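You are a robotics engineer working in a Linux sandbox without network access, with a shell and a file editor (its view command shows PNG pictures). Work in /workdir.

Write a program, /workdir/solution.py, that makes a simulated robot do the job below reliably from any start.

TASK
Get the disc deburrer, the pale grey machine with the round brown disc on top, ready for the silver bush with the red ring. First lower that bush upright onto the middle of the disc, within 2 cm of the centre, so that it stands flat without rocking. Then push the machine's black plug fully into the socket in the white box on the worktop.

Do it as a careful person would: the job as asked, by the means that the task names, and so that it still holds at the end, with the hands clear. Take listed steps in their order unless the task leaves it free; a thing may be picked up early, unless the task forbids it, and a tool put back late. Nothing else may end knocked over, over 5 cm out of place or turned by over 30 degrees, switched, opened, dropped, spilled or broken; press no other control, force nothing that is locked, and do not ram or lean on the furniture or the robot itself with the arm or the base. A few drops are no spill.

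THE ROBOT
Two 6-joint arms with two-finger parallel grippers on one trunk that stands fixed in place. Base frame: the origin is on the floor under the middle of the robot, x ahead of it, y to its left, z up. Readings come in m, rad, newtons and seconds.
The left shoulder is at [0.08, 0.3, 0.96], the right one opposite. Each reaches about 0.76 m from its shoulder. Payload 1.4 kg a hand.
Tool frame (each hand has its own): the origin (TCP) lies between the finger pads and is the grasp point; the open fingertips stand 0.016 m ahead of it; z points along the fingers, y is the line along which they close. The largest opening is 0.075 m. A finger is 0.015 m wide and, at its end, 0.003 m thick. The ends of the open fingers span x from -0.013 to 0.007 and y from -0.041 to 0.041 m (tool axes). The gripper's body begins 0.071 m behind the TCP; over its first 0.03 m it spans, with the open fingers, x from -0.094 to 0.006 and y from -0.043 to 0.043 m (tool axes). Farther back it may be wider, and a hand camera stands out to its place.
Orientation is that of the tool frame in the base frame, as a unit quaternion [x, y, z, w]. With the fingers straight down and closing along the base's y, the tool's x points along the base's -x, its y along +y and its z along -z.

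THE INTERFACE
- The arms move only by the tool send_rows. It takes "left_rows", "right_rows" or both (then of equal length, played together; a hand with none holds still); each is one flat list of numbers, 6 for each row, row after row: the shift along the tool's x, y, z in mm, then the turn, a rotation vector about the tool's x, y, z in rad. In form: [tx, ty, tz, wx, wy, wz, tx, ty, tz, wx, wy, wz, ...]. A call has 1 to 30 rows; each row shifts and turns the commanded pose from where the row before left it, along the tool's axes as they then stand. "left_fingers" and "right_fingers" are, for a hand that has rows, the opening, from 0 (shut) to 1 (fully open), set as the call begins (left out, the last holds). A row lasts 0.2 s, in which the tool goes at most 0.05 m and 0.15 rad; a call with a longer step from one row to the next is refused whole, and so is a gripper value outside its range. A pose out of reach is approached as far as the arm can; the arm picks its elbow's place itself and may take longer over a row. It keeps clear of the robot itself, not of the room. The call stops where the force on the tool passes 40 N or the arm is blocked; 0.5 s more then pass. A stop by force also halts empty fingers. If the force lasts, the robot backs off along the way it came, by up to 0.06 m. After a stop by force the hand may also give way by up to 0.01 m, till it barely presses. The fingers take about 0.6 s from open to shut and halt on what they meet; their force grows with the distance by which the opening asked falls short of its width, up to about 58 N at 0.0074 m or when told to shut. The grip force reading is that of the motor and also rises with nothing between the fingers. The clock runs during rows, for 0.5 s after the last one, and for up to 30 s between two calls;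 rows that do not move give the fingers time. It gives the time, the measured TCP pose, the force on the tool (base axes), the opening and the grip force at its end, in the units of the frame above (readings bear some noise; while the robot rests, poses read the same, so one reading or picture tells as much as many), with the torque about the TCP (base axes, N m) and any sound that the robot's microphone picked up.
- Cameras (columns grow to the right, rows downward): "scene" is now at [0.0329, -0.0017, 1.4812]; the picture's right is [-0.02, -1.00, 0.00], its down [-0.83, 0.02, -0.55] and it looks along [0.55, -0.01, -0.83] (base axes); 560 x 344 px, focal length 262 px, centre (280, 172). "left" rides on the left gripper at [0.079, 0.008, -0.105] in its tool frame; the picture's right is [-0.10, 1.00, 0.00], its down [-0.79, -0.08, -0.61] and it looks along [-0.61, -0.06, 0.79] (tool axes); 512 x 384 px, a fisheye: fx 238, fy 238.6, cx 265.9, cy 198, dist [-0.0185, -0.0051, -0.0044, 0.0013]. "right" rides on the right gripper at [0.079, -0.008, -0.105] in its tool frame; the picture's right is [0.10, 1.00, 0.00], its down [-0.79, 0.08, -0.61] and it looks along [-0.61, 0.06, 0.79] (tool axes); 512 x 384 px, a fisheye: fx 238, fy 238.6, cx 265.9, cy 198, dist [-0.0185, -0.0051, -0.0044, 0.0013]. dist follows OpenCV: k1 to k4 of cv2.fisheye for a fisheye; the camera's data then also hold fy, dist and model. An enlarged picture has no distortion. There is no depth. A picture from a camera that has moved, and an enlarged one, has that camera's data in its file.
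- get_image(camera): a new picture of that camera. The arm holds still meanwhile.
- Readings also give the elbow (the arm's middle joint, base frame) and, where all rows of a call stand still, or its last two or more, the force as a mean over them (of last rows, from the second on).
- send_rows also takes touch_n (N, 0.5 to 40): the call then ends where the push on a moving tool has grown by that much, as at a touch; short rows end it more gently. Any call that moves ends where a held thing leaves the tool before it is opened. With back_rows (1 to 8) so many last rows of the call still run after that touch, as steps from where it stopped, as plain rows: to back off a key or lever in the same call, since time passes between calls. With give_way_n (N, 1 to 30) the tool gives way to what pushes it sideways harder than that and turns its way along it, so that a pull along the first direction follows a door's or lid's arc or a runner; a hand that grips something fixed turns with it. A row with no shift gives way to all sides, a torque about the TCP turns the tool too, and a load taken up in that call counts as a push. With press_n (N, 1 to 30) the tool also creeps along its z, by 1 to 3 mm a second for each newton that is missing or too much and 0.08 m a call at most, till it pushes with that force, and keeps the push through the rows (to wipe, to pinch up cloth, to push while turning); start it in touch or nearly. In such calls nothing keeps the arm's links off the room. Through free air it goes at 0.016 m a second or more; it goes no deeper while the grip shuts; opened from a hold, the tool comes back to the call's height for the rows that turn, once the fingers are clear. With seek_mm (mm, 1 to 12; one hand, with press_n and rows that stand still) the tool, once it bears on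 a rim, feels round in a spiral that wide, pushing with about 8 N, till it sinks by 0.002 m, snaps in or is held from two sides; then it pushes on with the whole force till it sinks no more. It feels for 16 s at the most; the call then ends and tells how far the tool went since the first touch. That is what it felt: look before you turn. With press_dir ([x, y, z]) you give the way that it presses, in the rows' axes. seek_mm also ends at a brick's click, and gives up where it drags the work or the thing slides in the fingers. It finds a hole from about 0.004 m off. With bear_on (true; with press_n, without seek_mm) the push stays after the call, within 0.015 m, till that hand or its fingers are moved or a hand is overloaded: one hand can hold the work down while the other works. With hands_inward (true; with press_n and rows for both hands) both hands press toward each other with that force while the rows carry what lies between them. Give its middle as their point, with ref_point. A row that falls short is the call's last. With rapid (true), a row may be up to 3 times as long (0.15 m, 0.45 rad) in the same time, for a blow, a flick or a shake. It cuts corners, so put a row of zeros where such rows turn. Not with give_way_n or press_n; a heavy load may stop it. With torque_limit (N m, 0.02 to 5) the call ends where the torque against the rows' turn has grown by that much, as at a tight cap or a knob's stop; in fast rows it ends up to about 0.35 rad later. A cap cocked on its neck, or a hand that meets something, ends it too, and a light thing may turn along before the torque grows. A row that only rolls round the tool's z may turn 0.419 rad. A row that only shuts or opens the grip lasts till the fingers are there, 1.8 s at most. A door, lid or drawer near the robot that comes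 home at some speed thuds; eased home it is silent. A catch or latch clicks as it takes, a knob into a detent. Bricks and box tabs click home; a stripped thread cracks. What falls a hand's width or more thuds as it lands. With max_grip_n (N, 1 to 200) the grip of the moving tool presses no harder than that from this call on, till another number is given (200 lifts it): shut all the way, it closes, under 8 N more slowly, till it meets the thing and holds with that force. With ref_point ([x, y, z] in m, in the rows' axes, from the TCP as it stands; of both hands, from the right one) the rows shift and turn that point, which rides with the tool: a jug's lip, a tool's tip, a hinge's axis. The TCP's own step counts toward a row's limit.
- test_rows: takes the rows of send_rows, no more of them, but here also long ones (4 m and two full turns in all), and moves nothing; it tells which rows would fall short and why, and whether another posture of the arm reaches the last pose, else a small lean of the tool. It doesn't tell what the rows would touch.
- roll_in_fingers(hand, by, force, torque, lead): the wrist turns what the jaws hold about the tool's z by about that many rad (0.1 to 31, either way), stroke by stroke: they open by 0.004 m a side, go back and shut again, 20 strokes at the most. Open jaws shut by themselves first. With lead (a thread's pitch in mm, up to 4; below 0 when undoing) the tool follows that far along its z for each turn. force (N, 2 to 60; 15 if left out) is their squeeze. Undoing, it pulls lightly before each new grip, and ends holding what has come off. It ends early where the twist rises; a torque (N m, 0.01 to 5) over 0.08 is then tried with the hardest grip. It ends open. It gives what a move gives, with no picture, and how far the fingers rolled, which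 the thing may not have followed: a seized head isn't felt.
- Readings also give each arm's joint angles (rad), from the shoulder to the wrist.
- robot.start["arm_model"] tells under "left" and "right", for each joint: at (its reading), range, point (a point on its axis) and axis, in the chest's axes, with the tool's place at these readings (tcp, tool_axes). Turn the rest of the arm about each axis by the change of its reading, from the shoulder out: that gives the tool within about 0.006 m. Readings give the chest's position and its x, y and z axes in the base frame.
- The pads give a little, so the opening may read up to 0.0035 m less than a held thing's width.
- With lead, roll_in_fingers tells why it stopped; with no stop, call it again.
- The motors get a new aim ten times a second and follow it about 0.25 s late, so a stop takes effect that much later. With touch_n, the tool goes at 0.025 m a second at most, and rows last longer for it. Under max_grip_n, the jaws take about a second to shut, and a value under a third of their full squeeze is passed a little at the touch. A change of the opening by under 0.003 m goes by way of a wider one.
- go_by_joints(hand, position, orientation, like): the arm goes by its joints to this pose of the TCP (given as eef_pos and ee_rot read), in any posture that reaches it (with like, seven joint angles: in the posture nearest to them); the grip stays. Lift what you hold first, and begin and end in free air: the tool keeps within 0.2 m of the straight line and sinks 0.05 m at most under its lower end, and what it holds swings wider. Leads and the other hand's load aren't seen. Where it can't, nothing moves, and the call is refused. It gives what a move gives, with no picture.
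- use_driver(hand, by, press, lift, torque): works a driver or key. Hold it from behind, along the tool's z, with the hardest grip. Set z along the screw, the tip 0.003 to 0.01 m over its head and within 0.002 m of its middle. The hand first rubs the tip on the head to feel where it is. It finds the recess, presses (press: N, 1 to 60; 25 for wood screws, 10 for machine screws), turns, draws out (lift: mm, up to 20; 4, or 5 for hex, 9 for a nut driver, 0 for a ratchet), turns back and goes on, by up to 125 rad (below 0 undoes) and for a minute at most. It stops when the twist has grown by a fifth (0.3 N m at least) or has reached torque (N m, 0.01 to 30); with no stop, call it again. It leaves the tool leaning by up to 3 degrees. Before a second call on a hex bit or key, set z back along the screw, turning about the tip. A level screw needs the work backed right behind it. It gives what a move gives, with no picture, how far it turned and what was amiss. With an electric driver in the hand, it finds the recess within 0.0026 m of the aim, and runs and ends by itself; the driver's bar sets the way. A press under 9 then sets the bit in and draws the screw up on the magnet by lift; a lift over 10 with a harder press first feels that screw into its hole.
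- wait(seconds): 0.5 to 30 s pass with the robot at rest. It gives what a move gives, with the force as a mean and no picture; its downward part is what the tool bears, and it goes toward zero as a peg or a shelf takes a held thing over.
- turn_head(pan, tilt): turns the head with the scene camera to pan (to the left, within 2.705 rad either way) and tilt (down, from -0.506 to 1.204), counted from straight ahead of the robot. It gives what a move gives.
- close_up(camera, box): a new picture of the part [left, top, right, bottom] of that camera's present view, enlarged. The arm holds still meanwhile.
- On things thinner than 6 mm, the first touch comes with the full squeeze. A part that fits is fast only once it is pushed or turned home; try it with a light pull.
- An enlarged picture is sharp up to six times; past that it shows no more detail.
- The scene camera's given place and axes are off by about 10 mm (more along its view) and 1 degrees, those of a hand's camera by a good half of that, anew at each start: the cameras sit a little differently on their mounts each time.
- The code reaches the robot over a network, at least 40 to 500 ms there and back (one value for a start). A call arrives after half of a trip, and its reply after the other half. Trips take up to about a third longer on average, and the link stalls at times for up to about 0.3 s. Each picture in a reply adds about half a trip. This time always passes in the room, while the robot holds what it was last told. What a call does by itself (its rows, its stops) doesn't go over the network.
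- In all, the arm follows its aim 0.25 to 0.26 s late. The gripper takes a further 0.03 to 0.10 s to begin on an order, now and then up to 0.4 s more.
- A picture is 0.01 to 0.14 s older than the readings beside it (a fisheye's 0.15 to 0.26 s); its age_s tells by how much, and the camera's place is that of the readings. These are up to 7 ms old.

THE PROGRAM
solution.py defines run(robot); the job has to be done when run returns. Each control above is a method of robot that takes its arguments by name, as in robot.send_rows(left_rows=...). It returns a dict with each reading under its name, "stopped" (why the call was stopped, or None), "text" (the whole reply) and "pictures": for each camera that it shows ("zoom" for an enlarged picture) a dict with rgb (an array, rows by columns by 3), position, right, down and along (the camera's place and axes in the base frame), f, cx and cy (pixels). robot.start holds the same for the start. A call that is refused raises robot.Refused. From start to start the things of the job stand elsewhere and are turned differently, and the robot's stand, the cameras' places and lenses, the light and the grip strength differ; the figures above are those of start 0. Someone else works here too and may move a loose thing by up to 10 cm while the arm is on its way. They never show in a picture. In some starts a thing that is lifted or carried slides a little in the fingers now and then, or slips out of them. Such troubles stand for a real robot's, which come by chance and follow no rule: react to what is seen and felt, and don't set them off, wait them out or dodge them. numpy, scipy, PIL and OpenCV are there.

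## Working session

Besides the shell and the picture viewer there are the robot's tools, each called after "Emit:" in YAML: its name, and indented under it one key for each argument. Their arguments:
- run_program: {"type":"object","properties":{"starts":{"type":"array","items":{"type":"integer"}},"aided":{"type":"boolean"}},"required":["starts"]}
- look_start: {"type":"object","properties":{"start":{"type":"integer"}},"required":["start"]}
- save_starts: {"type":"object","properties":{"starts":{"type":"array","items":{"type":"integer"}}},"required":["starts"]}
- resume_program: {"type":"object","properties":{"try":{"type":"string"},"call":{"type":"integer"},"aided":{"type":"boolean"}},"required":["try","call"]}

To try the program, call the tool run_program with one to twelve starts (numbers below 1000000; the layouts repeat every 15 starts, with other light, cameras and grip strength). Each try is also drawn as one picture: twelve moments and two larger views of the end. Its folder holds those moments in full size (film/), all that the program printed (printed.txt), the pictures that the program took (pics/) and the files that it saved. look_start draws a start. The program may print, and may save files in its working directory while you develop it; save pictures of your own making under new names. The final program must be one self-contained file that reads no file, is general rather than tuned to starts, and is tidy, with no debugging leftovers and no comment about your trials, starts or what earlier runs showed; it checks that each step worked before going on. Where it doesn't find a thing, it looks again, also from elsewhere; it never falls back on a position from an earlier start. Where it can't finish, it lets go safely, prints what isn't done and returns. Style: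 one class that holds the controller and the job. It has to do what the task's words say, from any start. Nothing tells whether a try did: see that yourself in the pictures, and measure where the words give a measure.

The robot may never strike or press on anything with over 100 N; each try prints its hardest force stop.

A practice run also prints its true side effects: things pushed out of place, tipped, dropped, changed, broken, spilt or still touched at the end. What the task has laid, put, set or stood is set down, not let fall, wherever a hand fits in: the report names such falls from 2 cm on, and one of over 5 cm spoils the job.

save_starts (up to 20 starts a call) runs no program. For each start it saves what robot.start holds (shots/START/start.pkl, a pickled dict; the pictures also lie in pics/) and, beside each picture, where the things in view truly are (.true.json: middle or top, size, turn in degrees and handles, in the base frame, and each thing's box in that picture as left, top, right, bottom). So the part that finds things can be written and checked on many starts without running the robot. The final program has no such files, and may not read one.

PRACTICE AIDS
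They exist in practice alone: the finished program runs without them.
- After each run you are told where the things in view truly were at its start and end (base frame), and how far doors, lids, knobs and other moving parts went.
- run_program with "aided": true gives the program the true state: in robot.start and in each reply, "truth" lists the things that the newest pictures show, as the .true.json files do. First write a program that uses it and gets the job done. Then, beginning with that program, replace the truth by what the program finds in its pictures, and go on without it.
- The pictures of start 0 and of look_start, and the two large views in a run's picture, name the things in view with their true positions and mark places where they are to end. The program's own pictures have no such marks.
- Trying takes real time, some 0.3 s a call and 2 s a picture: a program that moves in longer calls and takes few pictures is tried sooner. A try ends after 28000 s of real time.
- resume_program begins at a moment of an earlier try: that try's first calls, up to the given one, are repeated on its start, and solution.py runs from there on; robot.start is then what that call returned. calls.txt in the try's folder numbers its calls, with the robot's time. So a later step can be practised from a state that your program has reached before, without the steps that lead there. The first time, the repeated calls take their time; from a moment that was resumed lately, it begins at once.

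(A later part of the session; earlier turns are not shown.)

```bash
cd /workdir/dev; cat p3.py p4.py
```

```text
# ---------------------------------------------------------------- the arm and the hand

JOINTS = [0, 1, 3, 4, 5, 6]                         # the readings that are real joints
STIFFNESS = np.array([80, 80, 80, 10, 10, 10.0])    # N m / rad
ELBOW_STEP = 0.05                                   # a row's change of 1 / elbow angle; faster, the arm trails its readings
GIVE = 0.0004                                       # m / N: how far the arm bends without the readings showing it
FULL = 0.075                                        # the widest opening

# Kinds of grip on the plug: the hand's turn from the cord's heading, its roll, and what speaks against that kind.
# They lie on the flanks, on the ends beside the sleeve, over the upright edges, and over the long edges.
GRIPS = [(swivel + back, roll, drawback) for back in (0, 180) for swivel, roll, drawback in (
    (0, 0, 0), (90, 0, 0), (35, 0, 1.5), (-35, 0, 1.5), (41, 0, 1.1), (-41, 0, 1.1), (48, 0, 0.9), (-48, 0, 0.9),
    (53, 0, 1.2), (-53, 0, 1.2), (0, 32, 1.5), (0, -32, 1.5))]


def hand_pose(place, azimuth, lean, roll=0):
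    """Fingers leaning forward from straight down, toward the azimuth; without roll they close level (degrees)."""
    return pose(place, about(Z, azimuth) @ about(X, roll) @ about(-Y, lean) @ np.diag([-1.0, 1, -1]))


def raised(hand, way):
    """A hand's pose moved upward in the plane of its pads."""
    return moved(hand, way * unit(Z - hand[:3, 1] * hand[2, 1]))


def heading(direction):
    return np.degrees(np.arctan2(direction[..., 1], direction[..., 0]))


def tilt(P):
    return np.degrees(np.arccos(np.clip(P[..., 2, 2], -1, 1)))


def levelled(P):
    """P set upright by the least turn."""
    axis = np.cross(P[..., :3, 2], Z)
    return moved(P, 0, unit(axis) * np.radians(tilt(P))[..., None])


def forward(arm, q):
    """The tool's pose and Jacobian at joint angles q."""
    P, points, lines = np.eye(4), [], []
    for k in range(6):
        points.append(apply(P, arm["point"][k]) + 0 * q[..., :3])
        lines.append(axes(P) @ arm["axis"][k] + 0 * q[..., :3])
        R = turn((q[..., k, None] - arm["at"][k]) * arm["axis"][k])
        P = P @ pose(arm["point"][k] - R @ arm["point"][k], R)
    P, points, lines = P @ arm["tool"], np.stack(points, -2), np.stack(lines, -2)
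    return P, np.concatenate([np.cross(lines, at(P)[..., None, :] - points), lines], -1).swapaxes(-1, -2)


def solve(arm, goals, margin):
    """Joint angles, a margin short of their limits, that bring the tool to these poses' places, turned most like them."""
    low, high = arm["range"].T + [[0, 0, 0.42, 0, 0, 0], [0] * 6] + np.outer([margin, -margin], [1, 1, 1, 1, 1, 0.3])
    q = arm["at"] + 0 * at(goals)[..., :1]
    for lever in np.geomspace(0.3, 0.015, 18):
        (P, J), over = forward(arm, q), np.clip(q, low, high) - q
        weight = np.r_[1, 1, 1, lever, lever, 2.5 * lever]
        miss, J = twist(P, goals) * weight, J * weight[:, None]
        stiffness = J.swapaxes(-1, -2) @ J + np.eye(6) * ((over != 0) + 0.01 * lever ** 2)[..., None]
        step = np.linalg.solve(stiffness, J.swapaxes(-1, -2) @ miss[..., None] + over[..., None])[..., 0]
        q = q + step / np.maximum(1, np.abs(step).max(-1, keepdims=True) / 0.4)
    return q


def feasible(arm, goals, margin, point=np.zeros(3)):
    """These poses, turned about a point of the tool as far as the arm needs to reach them."""
    arm, goals = dict(arm, tool=arm["tool"] @ pose(point)), goals @ pose(point)
    nearest = forward(arm, solve(arm, goals, margin))[0]
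    miss = at(goals) - at(nearest)
    return moved(nearest, miss * (norm(miss, axis=-1, keepdims=True) < 0.003)) @ pose(-point)


def stages(start, end, shift, angle, eased=False, least=0):
    """Poses on the straight way to the end, in steps of at most this shift and angle."""
    way = twist(start, end)
    count = int(max(norm(way[:3]) / shift, norm(way[3:]) / angle, least) * (1.5 if eased else 1)) + 1
    share = np.linspace(0, 1, count + 1)[1:, None]
    share = share ** 2 * (3 - 2 * share) if eased else share
    return list(moved(start, share * way[:3], share * way[3:]))


def hand_points(width):
    """Points on the fingers, the gripper's body and its camera, in the tool frame."""
    z, share, outer, side = grid(np.linspace(0.016, -0.06, 9), (0, 0.33, 0.67, 1), (0, 1), (1, -1)).T
    back = np.interp(z, (-0.045, -0.035, 0.016), (-0.093, -0.053, -0.005))
    fingers = np.stack([0.007 + share * (back - 0.007), side * outer * (0.008 - 0.31 * z), z], 1)
    body = grid((-0.094, -0.044, 0.006), (-0.045, 0, 0.045), (-0.071, -0.1, -0.15))
    points = np.vstack([fingers, body, grid((0.071, 0.093), (-0.02, 0.02), (-0.101, -0.123)), [[0.04, 0, -0.112]]])
    return points + np.multiply.outer(width, np.outer(np.r_[side, np.zeros(len(points) - len(side))], Y / 2))


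def hand_solids(P, width):
    """What a hand at this pose hides from a camera: two wedges and the gripper's body."""
    z, share, outer = grid((0.016, -0.05), (0, 1), (0, 1)).T
    finger = np.stack([0.007 - share * (0.012 + 1.08 * (0.016 - z)), width / 2 + outer * (0.008 - 0.31 * z), z], 1)
    wedges = [ConvexHull(apply(P, finger * [1, side, 1])).equations for side in (1, -1)]
    body = cuboid(P @ pose([-0.044, 0, -0.14]), (0.05, 0.055, 0.095))
    return [np.unique(planes.round(7), axis=0) for planes in wedges] + [body]


def on_pad(points):
    """How far points, given in the tool frame, lie inside the outline of the pads."""
    x, z = 0.007 - points[..., 0], 0.016 - points[..., 2]
    return np.minimum(np.minimum(x, z), (0.012 + 0.9 * z - x) / np.hypot(1, 0.9))


def pad_cost(hands, kind, draped):
    """What speaks against these poses of the hand, in the plug's frame, for a kind of grip: too little of the plug
    between the pads, or a finger on the sleeve or on the cord, where that folds back over the top (draped: to which side)."""
    body, across = PLUG * grid(*[np.linspace(-1, 1, 7)] * 3), hand_pose(0 * Z, kind[0] - 90, 0, kind[1])[:3, 1]
    sleeve = (STUB + np.outer((0, 0.006, 0.012), Y)[:, None] + 0.0053 * about(Y, np.arange(0, 360, 45)) @ X).reshape(-1, 3)
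    cord = np.vstack([grid((-0.005, 0.005), (-0.04, -0.05), (-0.004, 0.004)), grid([0.024 * draped], (-0.02, -0.009), (0, 0.014))])
    reach, to_tool, cost = (body @ across).max(), inv(hands), kind[2]
    for side in (1, -1):
        inside = on_pad(apply(to_tool, body[side * body @ across > reach - 0.0005]))
        share = (1 / (1 + np.exp((0.002 - inside) / 0.001))).mean(-1)
        cost = cost + 3 * np.exp(-inside.max(-1) / 0.002) + 0.008 / (share + 0.02) ** 2
    spared = np.vstack([sleeve, cord])
    spared = spared[np.abs(spared @ across) > reach - 0.001]
    return cost + 3 * np.exp(on_pad(apply(to_tool, spared)).max(-1, initial=-1) / 0.002)


def plug_grips(draped):
    """The hand's best poses in the plug's frame for each kind of grip and each lean, the kinds' numbers and the costs."""
    lean, depth, ahead = np.meshgrid(np.arange(-60, 101, 5), np.arange(-0.01, 0.015, 0.004), np.arange(-0.03, 0.021, 0.002), indexing="ij")
    grips = []
    for k, (swivel, roll, drawback) in enumerate(GRIPS):
        level = about(Z, swivel - 90) @ about(X, roll)
        hands = hand_pose((ahead[..., None] * X - depth[..., None] * Z) @ level.T, swivel - 90, lean, roll) @ pose([-0.007, 0, -0.016])
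        cost = pad_cost(hands, GRIPS[k], draped) + (depth / 0.03) ** 2 + 1e-3 * ahead
        best = (cost == cost.min(-1, keepdims=True)) & (cost < np.minimum(5, cost.min((1, 2), keepdims=True) + 0.6))
        grips.append((hands[best], np.full(best.sum(), k), cost[best]))
    return [np.concatenate(part) for part in zip(*grips)]


def breadth(held):
    """The opening that just takes in a plug at this pose in the tool frame."""
    return 2 * (np.abs(held[..., 1, :3]) @ PLUG + np.abs(held[..., 1, 3]))


def clearance(poses, width, boxes):
    points = apply(poses, hand_points(width))
    return np.min([distance(box, points).min(-1) for box in boxes], 0)


def arm_model(start, hand):
    model, chest = start["arm_model"][hand], pose(start["chest position"], np.transpose(start["chest axes"]))
    part = {key: np.array(model[key], float)[JOINTS] for key in ("at", "range", "point", "axis")}
    tool = pose(model["tcp"], Rotation.from_matrix(np.transpose(model["tool_axes"])).as_matrix())
    return dict(part, point=apply(chest, part["point"]), axis=unit(part["axis"] @ axes(chest).T), tool=chest @ tool)


class Job:
    """Moves both arms and does the job. Places are given in the frame that the head's camera sees."""

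    def __init__(self, robot):
        self.robot, self.now = robot, dict(robot.start)
        self.wide = robot.start["pictures"]["scene"]
        hands = ("left", "right")
        self.arm = {hand: arm_model(robot.start, hand) for hand in hands}
        self.aim = {hand: self.read(hand) for hand in hands}        # the commanded pose
        self.home = dict(self.aim)
        self.fisheye = {hand: robot.start["pictures"][hand] for hand in hands}
        self.mount = {hand: inv(self.read(hand)) @ camera(self.fisheye[hand])["pose"] for hand in hands}
        self.lens_shift = {hand: np.zeros(3) for hand in hands}     # where its camera truly sits on the hand
        self.fault = {hand: np.zeros(9) for hand in hands}          # errors of six joints and of the frame's origin
        self.doubt = {hand: np.diag(np.r_[np.radians([1, 1, 1.5, 3.5, 3, 2.5]), [0.015] * 3] ** 2) for hand in hands}
        self.force = dict.fromkeys(hands, 0.0)                      # upward, N
        self.boxes, self.white, self.unrest = {}, {}, 0
        self.plug, self.draped, self.snapped, self.detour = np.eye(4), 0, False, 4

    # ------------------------------------------------------------ moving

    def read(self, hand):
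        return pose(self.now[hand + "_eef_pos"], Rotation.from_quat(self.now[hand + "_ee_rot"]).as_matrix())

    def joints(self, hand):
        return np.array(self.now[hand + "_joint angles"])[JOINTS]

    def width(self, hand):
        return self.now[hand + "_gripper_width"]

    def effect(self, hand, q):
        """How the nine errors shift and turn the tool."""
        return np.hstack([forward(self.arm[hand], q)[1], np.eye(6, 3)])

    def where(self, hand):
        """The tool's pose, corrected by what its camera has seen."""
        off = self.effect(hand, self.joints(hand)) @ self.fault[hand]
        return moved(self.read(hand), off[:3], off[3:])

    def send(self, hand, aims, opening=None, **options):
        """Play one row to each of these commanded poses. Tells whether all were played."""
        if opening is not None:
            options[hand + "_fingers"] = float(np.clip(opening / FULL, 0, 1))
        for first in range(0, len(aims), 30):
            part, before = np.array(aims[first:first + 30]), self.joints(hand)
            steps = twist(np.eye(4), inv(np.concatenate([[self.aim[hand]], part[:-1]])) @ part)
            reply = self.robot.send_rows(**{hand + "_rows": (steps * spread(1000, np.degrees(1))).ravel().tolist()}, **options)
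            self.now.update(reply)
            self.snapped |= "snap" in str(reply.get("heard"))
            self.unrest = min(2, 0.6 + 4 * abs(1 / self.joints(hand)[2] - 1 / before[2]))
            self.doubt[hand] += np.diag(np.r_[0.03 * (self.joints(hand) - before), 0, 0, 0] ** 2)
            if reply["stopped"]:
                self.aim[hand], self.force[hand] = self.read(hand), 0.0
                return False
            self.aim[hand] = part[-1]
        return True

    def glide(self, hand, aims, speed=0.15, **options):
        """Take the command through these poses on straight lines, easing in and out, and rest."""
        path, rows = [self.aim[hand]], [self.aim[hand]]
        for aim in aims:
            path += stages(path[-1], aim, 0.2 * speed, min(0.13, 1.2 * speed), True)
        swings = np.abs(np.diff(1 / solve(self.arm[hand], np.array(path), 0.03)[:, 2])) / ELBOW_STEP
        for aim, swing in zip(feasible(self.arm[hand], np.array(path[1:]), 0.03), swings):
            rows += stages(rows[-1], aim, 0.048, 0.145, least=swing)
        return self.send(hand, rows[1:] + rows[-1:] * int(min(6, 1 + swings.sum() / 3)), **options)

    def aim_for(self, hand, goal):
        """The command under which the tool truly stands at the goal and exerts the force that is set."""
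        q = solve(self.arm[hand], goal, 0)
        off = self.effect(hand, q) @ self.fault[hand]
        return self.loaded(hand, moved(goal, -off[:3], -off[3:]), q, self.force[hand] * Z)

    def loaded(self, hand, aim, q, force):
        """A command with the lead that the soft joints, at angles q, need for this force."""
        P, J = forward(self.arm[hand], q)
        lead = twist(P, forward(self.arm[hand], q + J[:3].T @ force / STIFFNESS)[0])
        return moved(aim, lead[:3], lead[3:])

    def exert(self, hand, force, **options):
        """Make the tool bear a weight where it is, or with a negative force, press down."""
        change, self.force[hand] = force - self.force[hand], force
        return self.glide(hand, [self.loaded(hand, self.aim[hand], self.joints(hand), change * Z)], **options)

    def set_down(self, hand):
        """Let the soft joints give their load over to what is just beneath, then stop pressing."""
        for _ in range(12):
            self.exert(hand, self.force[hand] - 0.8, speed=0.03)
            if self.aim[hand][2, 3] < self.read(hand)[2, 3] - 0.005:
                break
        self.force[hand] = 0.0
        self.glide(hand, [self.read(hand)], 0.05)

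    def ease(self, hand):
        """Go from pressing to barely touching, without lifting what was pressed."""
        here, self.force[hand] = moved(self.where(hand), -GIVE * self.force[hand] * Z), -1.5
        self.go(hand, here)

    def go(self, hand, *goals, **options):
        """Go to these poses. Near full stretch the joints' friction reads as a great force: such a stop is not final."""
        for goal in goals:
            for tries in range(4):
                if self.glide(hand, [self.aim_for(hand, goal)], **options):
                    break
                if tries == 3 or self.joints(hand)[2] > 0.7:
                    return False
        return True

    def settle(self, hand, goal, within=0.0015, tries=6, point=np.zeros(3), speed=0.05):
        """Lead the command beyond the goal till the soft joints have brought a point of the tool there."""
        for done in range(tries + 1):
            miss = twist(self.where(hand) @ pose(point), goal @ pose(point))
            if norm(miss[:3] / within) < 1 and norm(miss[3:]) < 0.02:
                return True
            miss[2] *= 0.75 if miss[2] < 0 else 1
            aim = moved(self.aim[hand] @ pose(point), miss[:3], miss[3:]) @ pose(-point)
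            if done == tries or norm(at(aim) - at(self.aim_for(hand, goal))) > 0.06:
                return False
            self.glide(hand, [aim], speed)

    def fingers(self, hand, opening, **options):
        self.send(hand, [self.aim[hand]] * 4, opening, **options)
        return self.width(hand)

    def reachable(self, hand, goals, point=np.zeros(3), margin=0.1):
        """These poses, turned about a point of the tool as far as the arm needs."""
        arm, shift = dict(self.arm[hand], at=self.arm[hand]["at"] - self.fault[hand][:6]), self.fault[hand][6:]
        return moved(feasible(arm, moved(goals, -shift), margin, point), shift)

    def crowding(self, poses, opening):
        """How near the hand comes to the things at these poses; 1 is a touch."""
        return np.exp(-clearance(poses, opening, self.boxes.values()) / 0.005)

    def strain(self, hand, poses, opening, rise=0.03):
        """How near these poses, and those a little higher, come to the arm's limits and to the things; 1 is too near."""
        both = np.stack([poses, moved(poses, rise * Z)])
        short = norm(twist(both, self.reachable(hand, both, margin=0.3)), axis=-1).max(0)
        return (short / 0.1) ** 2 + 1.5 * self.crowding(poses, opening)

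    # ------------------------------------------------------------ looking

    def surface(self, centre, span, step):
        """Points on whatever is uppermost, within span of a centre."""
        offsets = np.arange(-span, span + step / 2, step)
        points = grid(centre[0] + offsets, centre[1] + offsets, [self.table])
        for P, half in (box for name, box in self.boxes.items() if name != "bin"):
            over = (np.abs(apply(inv(P), points)[:, :2]) < half[:2]).all(1)
            points[over, 2] = np.maximum(points[over, 2], P[2, 3] + half[2])
        return points

    def screens(self, *names):
        return [cuboid(*self.boxes[name]) for name in names if name in self.boxes]

    def close_up(self, name, low, high, size):
        low, high = np.clip(low, 0, size - 20), np.clip(high, 20, size)
        box = [int(v) for v in np.r_[low, np.maximum(high, low + 20)]]
        return camera(self.robot.close_up(camera=name, box=box)["pictures"]["zoom"])

    def head_view(self, point, span):
        """An enlarged picture from the head, span metres wide round a point."""
        cam = camera(self.wide)
        half = span / 2 * scale(cam, point) * cam["size"] / cam["size"][0]
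        return self.close_up("scene", project(cam, point) - half, project(cam, point) + half, cam["size"])

    def face(self, pan, down):
        self.now.update(self.robot.turn_head(pan=float(pan), tilt=float(down)))
        self.wide = self.robot.get_image(camera="scene")["pictures"]["scene"]

    def hand_view(self, hand, points, margin=0.012):
        """An enlarged picture from a hand, once it has come to rest, that takes in these points."""
        if self.unrest:
            self.now.update(self.robot.wait(seconds=float(self.unrest)))
            self.unrest = 0
        lens, shift = self.fisheye[hand], pose(self.lens_shift[hand])
        seen = apply(inv(self.where(hand) @ shift @ self.mount[hand]), np.atleast_2d(points))
        angles = np.arccos(unit(seen)[:, 2:]) * unit(seen[:, :2])
        uv, pad = [lens["cx"], lens["cy"]] + lens["f"] * angles, lens["f"] * margin / norm(seen, axis=1, keepdims=True)
        low, high = (uv - pad).min(0), (uv + pad).max(0)
        size = np.array(lens["rgb"].shape[1::-1])
        half = np.clip((high - low).max() / 2, 45, 160)
        middle = np.clip((low + high) / 2, half, size - half)
        cam = self.close_up(hand, middle - half, middle + half, size)
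        cam["pose"] = self.where(hand) @ shift @ inv(self.read(hand)) @ cam["pose"]
        cam["screens"] = hand_solids(self.where(hand), self.width(hand))[:2]
        return cam

    def calibrate(self, hand, side):
        """Find where the camera sits on the hand, from the open fingertips against the light room."""
        self.glide(hand, [hand_pose(at(self.home[hand]) + [-0.025, 0, 0.095], 0, 15)])
        for lean, azimuth in ((70, 0), (75, 20), (75, -20), (65, 35)):
            self.go(hand, hand_pose([0.46, side * 0.28, self.table + 0.23], side * azimuth, lean), opening=FULL)
            tips = apply(self.where(hand), grid([0.007], np.array([-1, 1]) * (self.width(hand) / 2 + 0.0015), [0.016]))
            cam = self.hand_view(hand, tips, 0.025)
            spots = [find_fingertip(cam, tip, axes(self.where(hand)) @ [0.4, 0, 1]) for tip in tips]
            if all(spot is not None for spot in spots):
                across = np.array([np.eye(3) - np.outer(d, d) for d in ray(cam, np.array(spots))])
                eye = np.linalg.solve(across.sum(0), (across @ tips[..., None]).sum(0)[:, 0])
                if norm(across @ (tips - eye)[..., None], axis=1).max() < 0.0015 and norm(eye - at(cam["pose"])) < 0.03:
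                    self.lens_shift[hand] = (eye - at(cam["pose"])) @ axes(self.where(hand))
                    return
        raise RuntimeError(f"the {hand} camera does not show the fingertips")

    def lever(self, hand, point):
        """How the nine errors shift and turn a point that rides with the tool."""
        H = self.effect(hand, self.joints(hand))
        H[:3] += np.cross(H[3:].T, point - at(self.where(hand))).T
        return H

    def bearings(self, hand, cam, finder, known, least):
        """Correct the hand's pose by a fixed thing whose pose is known; the greater the correction, the clearer it must show.
        Gives that thing's pose in the picture, or None."""
        self.doubt[hand] += np.diag(np.r_[np.radians([0.1, 0.1, 0.1, 0.4, 0.3, 0.3]), [0.0015] * 3] ** 2)
        doubt, H = self.doubt[hand], self.lever(hand, at(known))
        sigma = np.sqrt(np.diag(H @ doubt @ H.T)) + spread(0.004, 1)
        found = finder(cam, known, sigma, min(0.08, 2.5 * sigma[:3].max() + 0.01))
        if found["shown"] < 0.25:
            return None
        noise = inv(found["info"] + np.diag(spread(0.1, 30) ** -2.0)) + np.diag(spread(0.0002, 0.3) ** 2)
        weight, miss = inv(H @ doubt @ H.T + noise), twist(found["pose"], known)
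        if found["score"] < min(0.65, least + 0.015 * miss @ weight @ miss):
            return None
        self.fault[hand] += doubt @ H.T @ weight @ miss
        self.doubt[hand] = doubt - doubt @ H.T @ weight @ H @ doubt
        return found["pose"]

    def survey(self):
        """Find the machine, the socket and the bin from the head."""
        for pan, down in ((None, None), (0, 0.8), (0.6, 0.8), (-0.6, 0.8), (0, 0.45), (1.2, 0.8), (-1.2, 0.8)):
            if pan is not None:
                self.face(pan, down)
            for disc in find_discs(camera(self.wide)):
                way = disc - 0.05 * Z - self.wide["position"]
                self.face(np.radians(heading(way)), np.arctan2(-way[2], norm(way[:2])))
                if self.survey_round(disc):
                    return
        raise RuntimeError("the deburrer and its socket are not to be seen")

    def survey_round(self, disc):
        whole = self.head_view(disc - 0.05 * Z, 0.8)
        socket = find_socket(whole, pose(disc - 0.057 * Z), spread((0.3, 0.3, 0.03), (1.5, 1.5, 30)), 0.3)
        if socket["score"] < 0.3:
            return False
        socket = find_socket(self.head_view(at(socket["pose"]), 0.25), socket["pose"], spread(0.02, (1.5, 1.5, 5)), 0.03)
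        if socket["score"] < 0.55:
            return False
        self.socket = levelled(socket["pose"])
        self.table, R = self.socket[2, 3] - 0.039, axes(self.socket)
        cam = self.head_view(disc - 0.03 * Z, 0.4)
        disc = on_level(cam, project(cam, disc), self.table + 0.096)
        machine = find_machine(cam, pose(disc, R), spread((0.02, 0.02, 0.002), (1, 1, 3)), 0.03)
        if machine["score"] < 0.5:
            return False
        self.machine = levelled(machine["pose"])
        self.edge = find_edge(whole, self.socket @ pose(-0.039 * Z))
        self.boxes = dict(table=(self.socket @ pose([0.3, self.edge + 0.4, -0.089]), (0.4, 0.4, 0.05)),
                          beyond=(self.socket @ pose([0.3, self.edge - 0.4, -0.089]), (0.4, 0.3, 0.05)),
                          socket=(self.socket @ pose(-0.0195 * Z), (0.042, 0.042, 0.0195)),
                          case=(self.machine @ pose(-0.0535 * Z), (0.08, 0.085, 0.0425)),
                          disc=(self.machine @ pose(-0.005 * Z), (0.06, 0.06, 0.005)))
        self.boxes.update(zip(["bin"], find_bin(whole, self.table, R)))
        return True

    def park(self, hand):
        """Take a hand back over the things, to beside its place at the start."""
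        here = self.where(hand)
        side = np.sign(self.home[hand][1, 3])
        clear = hand_pose([0.42, side * 0.3, self.table + 0.22], 0, 50)
        self.go(hand, moved(here, max(0, self.table + 0.2 - here[2, 3]) * Z - 0.04 * unit(here[:3, 2] * [1, 1, 0])), clear)
```

```bash
cd /workdir/dev; cat p5.py; cat devtail.py; cat exp5.py
```

```text
    # ------------------------------------------------------------ the bush (left hand)

    def machine_bearings(self):
        corners = apply(self.machine, grid((-0.08, 0.08), (-0.085, 0.085), (-0.06, 0)))
        self.bearings("left", self.hand_view("left", corners, 0.02), find_machine, self.machine, 0.6)

    def bush_from_head(self):
        """Search the worktop round the machine, with the hand aside."""
        for place, azimuth in (([-0.18, 0.22, 0.12], -25), ([-0.2, 0.38, 0.14], -35), ([-0.22, 0.1, 0.16], 0)):
            self.go("left", self.reachable("left", hand_pose(at(self.machine) + place, azimuth, 45)))
            self.tag = 'first'  # dev
            self.machine_bearings()
            for side in (0.1, 0.25, -0.1):
                centre = at(self.machine) + [-0.03, side, -0.06]
                cam = self.head_view(centre, 0.45)
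                cam["screens"] = self.screens("case", "bin")
                for lying, step in ((False, 0.002), (True, 0.003)):
                    poses = bush_poses(cam, self.surface(centre, 0.2, step), lying)
                    found = find_bush(cam, poses, spread((0.01, 0.01, 0.003), (2, 2, 5)))
                    if found["score"] > 0.58:
                        return found["pose"]
        raise RuntimeError("the bush is not to be seen")

    def bush_at_hand(self, expected, span, degrees):
        """The bush as the left camera sees it, near an expected pose, or None."""
        cam = self.hand_view("left", apply(expected, np.outer((0, BUSH_HEIGHT), Z)), 0.025 + span)
        offsets, turns = np.linspace(-span, span, 13), np.radians(np.linspace(-degrees, degrees, 7))
        middle = pose(BUSH_HEIGHT / 2 * Z)
        poses = moved(expected @ middle, grid(offsets, offsets, offsets)[:, None], np.outer(turns, self.where("left")[:3, 1]))
        found = find_bush(cam, poses.reshape(-1, 4, 4) @ inv(middle), spread(0.006, 3))
        self.say('bush %.2f %.2f' % (found['score'], found['shown']))  # dev
        return found["pose"] if found["score"] > 0.45 else None

    def plan_bush(self, bush):
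        """The hand's pose on the bush, as low as there is room for, from which it also reaches the disc."""
        height, azimuth, lean = np.meshgrid((0.025, 0.031, 0.049), np.arange(-80, 51, 5), np.arange(25, 71, 5), indexing="ij")
        grips, ends = [hand_pose(at(P) + height[..., None] * Z, azimuth, lean) @ pose(-0.003 * Z) for P in (bush, self.machine)]
        cost = self.strain("left", grips, 0.048, 0.12) + self.strain("left", ends, 0.048).min(1, keepdims=True)
        cost += (azimuth / 250) ** 2 + ((lean - 45) / 45) ** 2 + (height - 0.025) / 0.02
        self.say('plan bush', np.round(cost.min(), 2), [v.flat[cost.argmin()] for v in (height, azimuth, lean)], loud=True)  # dev
        return grips.reshape(-1, 4, 4)[cost.argmin()]

    def plan_righting(self, bush):
        """The hand's pose on the neck of the lying bush, with the pads clear of the barrel so that it can swing."""
        along = unit(bush[:3, 2] * [1, 1, 0])
        back, askew, lean, roll = grid((0, 180), np.arange(-20, 21, 10), np.arange(0, 66, 5), np.arange(-25, 26, 5)).T
        neck, azimuth = apply(bush, RING * Z), heading(along) + back + askew
        below = about(Z, azimuth) @ about(X, roll) @ (-0.008 * Z)
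        grips = hand_pose(neck + below, azimuth, lean, roll) @ pose([-0.007, 0, -0.016])
        pad = grid(np.linspace(-0.045, 0.007, 53), [0], np.linspace(-0.024, 0.016, 41))
        pad = apply(inv(bush) @ grips, pad[on_pad(pad) > -0.0005])
        lowest = np.where(norm(pad[..., :2], axis=-1) < 0.012, pad[..., 2], np.inf).min(1)
        grips = moved(grips, np.outer(0.04 - lowest, along))
        cost = self.strain("left", grips, 0.038, 0.06) + (askew / 15) ** 2 + (roll / 20) ** 2 + ((lean - 20 - back / 6) / 45) ** 2
        self.say('plan righting', np.round(cost.min(), 2), [v[cost.argmin()] for v in (azimuth, askew, lean, roll)], loud=True)  # dev
        return grips[cost.argmin()]

    def reach_bush(self, bush, grip, opening):
        """Bring the open fingers round the bush, looking at it on the way down. Tells whether it was still there."""
        self.go("left", self.reachable("left", moved(grip, max(0.05, self.table + 0.16 - grip[2, 3]) * Z)), opening=opening)
        for rise, span in ((0.05, 0.014), (0.025, 0.008)):
            hover = self.reachable("left", raised(grip, rise))
            self.go("left", hover, speed=0.08)
            self.settle("left", hover, (0.002, 0.002, 0.004), 4)
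            self.tag = 'rise %g' % rise  # dev
            seen = self.bush_at_hand(bush, span, 3)
            if seen is None:
                return False
            shift = apply(seen, BUSH_HEIGHT / 2 * Z) - apply(bush, BUSH_HEIGHT / 2 * Z)
            self.say('bush shift', _mm(shift), 'tilt %.1f' % tilt(seen), self.true(BUSH))  # dev
            bush, grip = moved(bush, shift), moved(grip, shift)
        self.settle("left", self.reachable("left", raised(grip, 0.012)), (0.002, 0.002, 0.005), 3)
        self.settle("left", self.reachable("left", grip), 0.002)
        self.bush_held = inv(self.where("left")) @ bush
        return True

    def holds_bush(self):
        return 2 * NECK - 0.006 < self.width("left") < 2 * BARREL + 0.003

    def swing_bush(self, grip, angle):
        """From this grip on the lying bush, take its neck so many degrees over the edge of its foot.
        As far as there is room, the hand turns along and levels its fingers."""
        bush, shares = grip @ self.bush_held, np.linspace(0, angle / 90, 4)
        neck, edge = apply(bush, 0.05 * Z), at(bush) - BARREL * Z
        pivot, across = apply(inv(grip), neck), unit(np.cross(neck - edge, Z))
        helping = np.cross(grip[:3, 1], across) * np.sign(grip[:3, 1] @ across) + 0.3 * across
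        swing = pose(edge, about(across, angle)) @ pose(-edge)
        goals = moved(grip @ pose(pivot), apply(swing, neck) - neck, np.outer(shares, helping)) @ pose(-pivot)
        cost = self.strain("left", goals, 2 * NECK) + (norm(helping) * (1 - shares) / 0.4) ** 2
        goal, self.force["left"] = self.reachable("left", goals[cost.argmin()], pivot), 1.0 * (angle > 0)
        self.go("left", goal, speed=0.04)
        self.settle("left", goal, 0.003, 3, pivot)
        self.say('arc', angle, self.width('left'), self.true(BUSH), loud=True)  # dev
        return swing @ bush

    def right_bush(self, bush):
        """Stand the lying bush up, with a squeeze that lifts its neck and yet lets it swing."""
        if not self.reach_bush(bush, self.plan_righting(bush), 0.04):
            return
        grip, opening = self.where("left"), 2 * NECK - 0.0009
        for _ in range(4):
            self.fingers("left", opening)
            self.tag = 'swung'  # dev
            seen = self.bush_at_hand(self.swing_bush(grip, 25), 0.012, 25)
            if seen is None or tilt(seen) < 81:
                for angle in (45, 62, 76, 88):
                    self.swing_bush(grip, angle)
                return
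            opening += 0.00025 * np.sign(seen[2, 3] - self.table - BARREL - 0.008)
            self.swing_bush(grip, 0)
            self.fingers("left", 0.032)

    def set_bush(self):
        """Grip the bush, carry it over the machine and lower it onto the middle of the disc. Tells whether it got there."""
        self.fingers("left", 0)
        self.say('bush width %.1f' % (1000 * self.width('left')), self.true(BUSH), loud=True)  # dev
        here = self.where("left")
        bush, self.force["left"] = here @ self.bush_held, BUSH_WEIGHT
        if not self.holds_bush() or not self.go("left", moved(here, (self.machine[2, 3] + 0.025 - bush[2, 3]) * Z), speed=0.1):
            return False
        turns = np.arange(-100, 101, 5)
        for _ in range(2):
            self.tag = 'held'  # dev
            bush = self.bush_at_hand(self.where("left") @ self.bush_held, 0.012, 20)
            if bush is None or not self.holds_bush():
                return False
            self.say('in hand', _mm(twist(self.where('left') @ self.bush_held, bush)), self.width('left'), self.true(BUSH), loud=True)  # dev
            self.bush_held = inv(self.where("left")) @ bush
            ends = pose(at(self.machine), about(Z, turns) @ axes(levelled(bush))) @ inv(self.bush_held)
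            end = ends[np.argmin(self.strain("left", ends, FULL) + (turns / 300) ** 2)]
            over = moved(end, max(0.025, self.machine[2, 3] + 0.05 - (end @ self.mount["left"])[2, 3]) * Z)
            if len(turns) > 1:
                if not self.go("left", over, speed=0.1):
                    return False
                self.settle("left", over, 0.004, 2)
                self.machine_bearings()
                turns = np.zeros(1)
        self.go("left", moved(end, 0.018 * Z), speed=0.05)
        self.settle("left", moved(end, 0.012 * Z), (0.002, 0.002, 0.004), 3)
        self.settle("left", moved(end, 0.005 * Z), (0.002, 0.002, 0.003), 3)
        self.say('low', self.true(BUSH), loud=True)  # dev
        if not self.holds_bush():
            return False
        self.set_down("left")
        self.say('down', _mm(twist(end, self.where('left'))), self.true(BUSH), loud=True)  # dev
        self.fingers("left", FULL)
        return True

    def let_go(self, hand, opening, rise):
        """Open the fingers and lift them clear."""
        self.fingers(hand, opening)
        self.force[hand], here = 0.0, self.where(hand)
        self.go(hand, self.reachable(hand, moved(here, rise * Z - 0.015 * unit(here[:3, 2] * [1, 1, 0]))), speed=0.08)

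    def stand_bush(self):
        self.calibrate("left", 1)
        for _ in range(10):
            bush = self.bush_from_head()
            self.say('bush from head', _mm(at(bush) - at(self.machine)), self.true(BUSH), loud=True)  # dev
            if norm(at(bush) - at(self.machine)) < 0.014 and tilt(bush) < 8:
                self.boxes["bush"] = (bush @ pose(BUSH_HEIGHT / 2 * Z), (BARREL, BARREL, BUSH_HEIGHT / 2))
                return
            if tilt(bush) > 45:
                self.right_bush(bush)
            elif self.reach_bush(bush, self.plan_bush(bush), 0.052) and self.set_bush():
                self.go("left", raised(self.where("left"), 0.015) @ pose(-0.06 * Z), speed=0.08)
                continue
            self.say('failed', self.width('left'), self.true(BUSH), loud=True)  # dev
            self.let_go("left", 0.052, max(0.02, self.table + 0.18 - self.where("left")[2, 3]))
        raise RuntimeError("the bush does not stand on the middle of the disc")



# ================= dev only
import pickle as _pk, time as _tm
np.set_printoptions(precision=1, suppress=True, linewidth=170)
_LOG = []
BUSH = 'red-ringed short bush'
_PICS = []
def _mm(t): return np.round(t * [1000, 1000, 1000, 57.3, 57.3, 57.3][:len(t)], 1)
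_camera = camera
def camera(p):
    c = _camera(p); c['raw'] = p['rgb']; return c
_fit = fit
def _logged(name):
    f = globals()[name]
    def g(cam, *a, **k):
        r = f(cam, *a, **k)
        if not any(cam['raw'] is p for p in _PICS): _PICS.append(cam['raw'])
        _LOG.append(dict(fn=name, pic=[cam['raw'] is p for p in _PICS].index(True), cam={k: cam[k] for k in ('pose', 'f', 'centre', 'screens')},
                         args=[x if not (isinstance(x, np.ndarray) and x.size > 200000) else None for x in a], kw=k, out=r, t=_JOB[0].now['time_s'], truth=_JOB[0].now.get('truth'), tag=_JOB[0].tag))
        return r
    globals()[name] = g
for _n in ('find_socket', 'find_machine', 'find_bush', 'find_plug', 'find_held_plug'):
    if _n in globals(): _logged(_n)
_JOB = [None]
class Dev(Job):
    tag = ''
    def __init__(s, robot):
        _JOB[0] = s; s.lines = []; s.moves = []; super().__init__(robot)
    def say(s, *a, loud=False):
        line = '%3d %5.1f ' % (s.robot.n, s.now['time_s']) + ' '.join(str(x) for x in a)
        s.lines.append(('*' if loud else ' ') + line)
        if loud and globals().get('LOUD'): print(line)
    def send(s, hand, aims, opening=None, **o):
        ok = super().send(hand, aims, opening, **o)
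        s.moves.append((hand, s.aim[hand], s.read(hand), s.where(hand), s.joints(hand), s.now[hand + '_ft_force'], s.width(hand), s.now['time_s']))
        if not ok or 'hear' in s.now['text'] or 'sound' in s.now['text']: s.say('SEND', hand, ok, str(s.now['stopped'])[:85], [l[:90] for l in s.now['text'].split('\n') if 'reach' in l or 'sound' in l or 'hear' in l], loud=True)
        return ok
    def settle(s, hand, goal, *a, **k):
        n = len(s.moves); ok = super().settle(hand, goal, *a, **k)
        s.say('settle', hand, ok, len(s.moves) - n, _mm(twist(goal, s.where(hand))), 'lead', _mm(twist(s.read(hand), s.aim[hand])))
        return ok
    def bearings(s, hand, cam, finder, known, least):
        b = s.where(hand); ok = super().bearings(hand, cam, finder, known, least)
        s.say('bearings', hand, ok is not None, '%.2f %.2f' % (_LOG[-1]['out']['score'], _LOG[-1]['out']['shown']), _mm(twist(b, s.where(hand))))
        return ok
    def tell(s, found, tag=None):
        if found['score']:
            P = found['pose']
            s.say('plug %s %.2f %.2f w%.0f' % (tag or s.tag, found['score'], found['shown'], found.get('worth', 0)), _mm(apply(P, -0.0103 * Z) - at(s.socket)), 'yaw %.0f tilt %.0f' % (heading(P[:3, 0]), tilt(P)), s.true())
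    def true(s, name='disc deburrer plug'):
        T = {t['name']: t for t in s.now.get('truth', [])}
        if name in T:
            ref = s.T0['socket' if 'plug' in name else 'abrasive disc']['centre']; t = T[name]
            return 'TRUE %s yaw %s tilt %s' % (np.round((np.array(t['centre']) - [ref[0], ref[1], 0.909 if 'plug' in name else 0.87]) * 1000), t.get('yaw'), t.get('tilt'))
        return ''
    def close_up(s, name, low, high, size):
        low, high = np.clip(low, 0, size - 20), np.clip(high, 20, size)
        r = s.robot.close_up(camera=name, box=[int(v) for v in np.r_[low, np.maximum(high, low + 20)]])
        if 'truth' in r: s.now['truth'] = r['truth']
        return camera(r['pictures']['zoom'])
    def snap(s, cam, tag):
        _PICS.append(cam['raw']); _LOG.append(dict(fn='snap', pic=len(_PICS) - 1, cam={k: cam[k] for k in ('pose', 'f', 'centre', 'screens')}, args=[], kw={}, out=None, t=s.now['time_s'], truth=s.now.get('truth'), tag=tag))
    def dump(s):
        state = {k: v for k, v in s.__dict__.items() if k not in ('robot', 'now')}
        _pk.dump(dict(log=_LOG, pics=_PICS, state=state), open('log.pkl', 'wb'))
        open('lines.txt', 'w').write('\n'.join(s.lines) + '\n')
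import copy as _cp
class _Counted:
    def __init__(s, robot): s.r = robot; s.n = 0; s.start = robot.start; s.Refused = robot.Refused; s.shots = {}
    def __getattr__(s, name):
        f = getattr(s.r, name)
        def g(**k):
            if _JOB[0] is not None:
                s.shots[s.n] = _cp.deepcopy({k: v for k, v in _JOB[0].__dict__.items() if k not in ('robot', 'now', 'lines', 'moves', 'wide', 'fisheye', 'calibrate', 'plan_plug', 'holds_plug')})
            s.n += 1
            return f(**k)
        return g
def run(robot):
    robot = _Counted(robot)
    if 'RESUME' in globals():
        old = _pk.load(open('/workdir/runs/%s/log.pkl' % RESUME[0], 'rb'))
        job = Dev.__new__(Dev); job.__dict__.update(old['state']); job.__dict__.update(old['state'].get('shots', {}).get(RESUME[1], {}))
        job.robot, job.now, job.lines, job.moves = robot, dict(old['state'].get('last', {}), **robot.start), [], []; _JOB[0] = job; job.shots = None; job.last = None
        robot.n = RESUME[1]
    else:
        job = Dev(robot)
        job.T0 = {t['name']: t for t in robot.start.get('truth', [])}
    try:
        main(job)
    except RuntimeError as e:
        job.say('GAVE UP', e, loud=True); print(e)
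    finally:
        job.shots = robot.shots; job.last = {k: v for k, v in job.now.items() if k != 'pictures'}
        job.dump()
def main(job):
    job.work()
```

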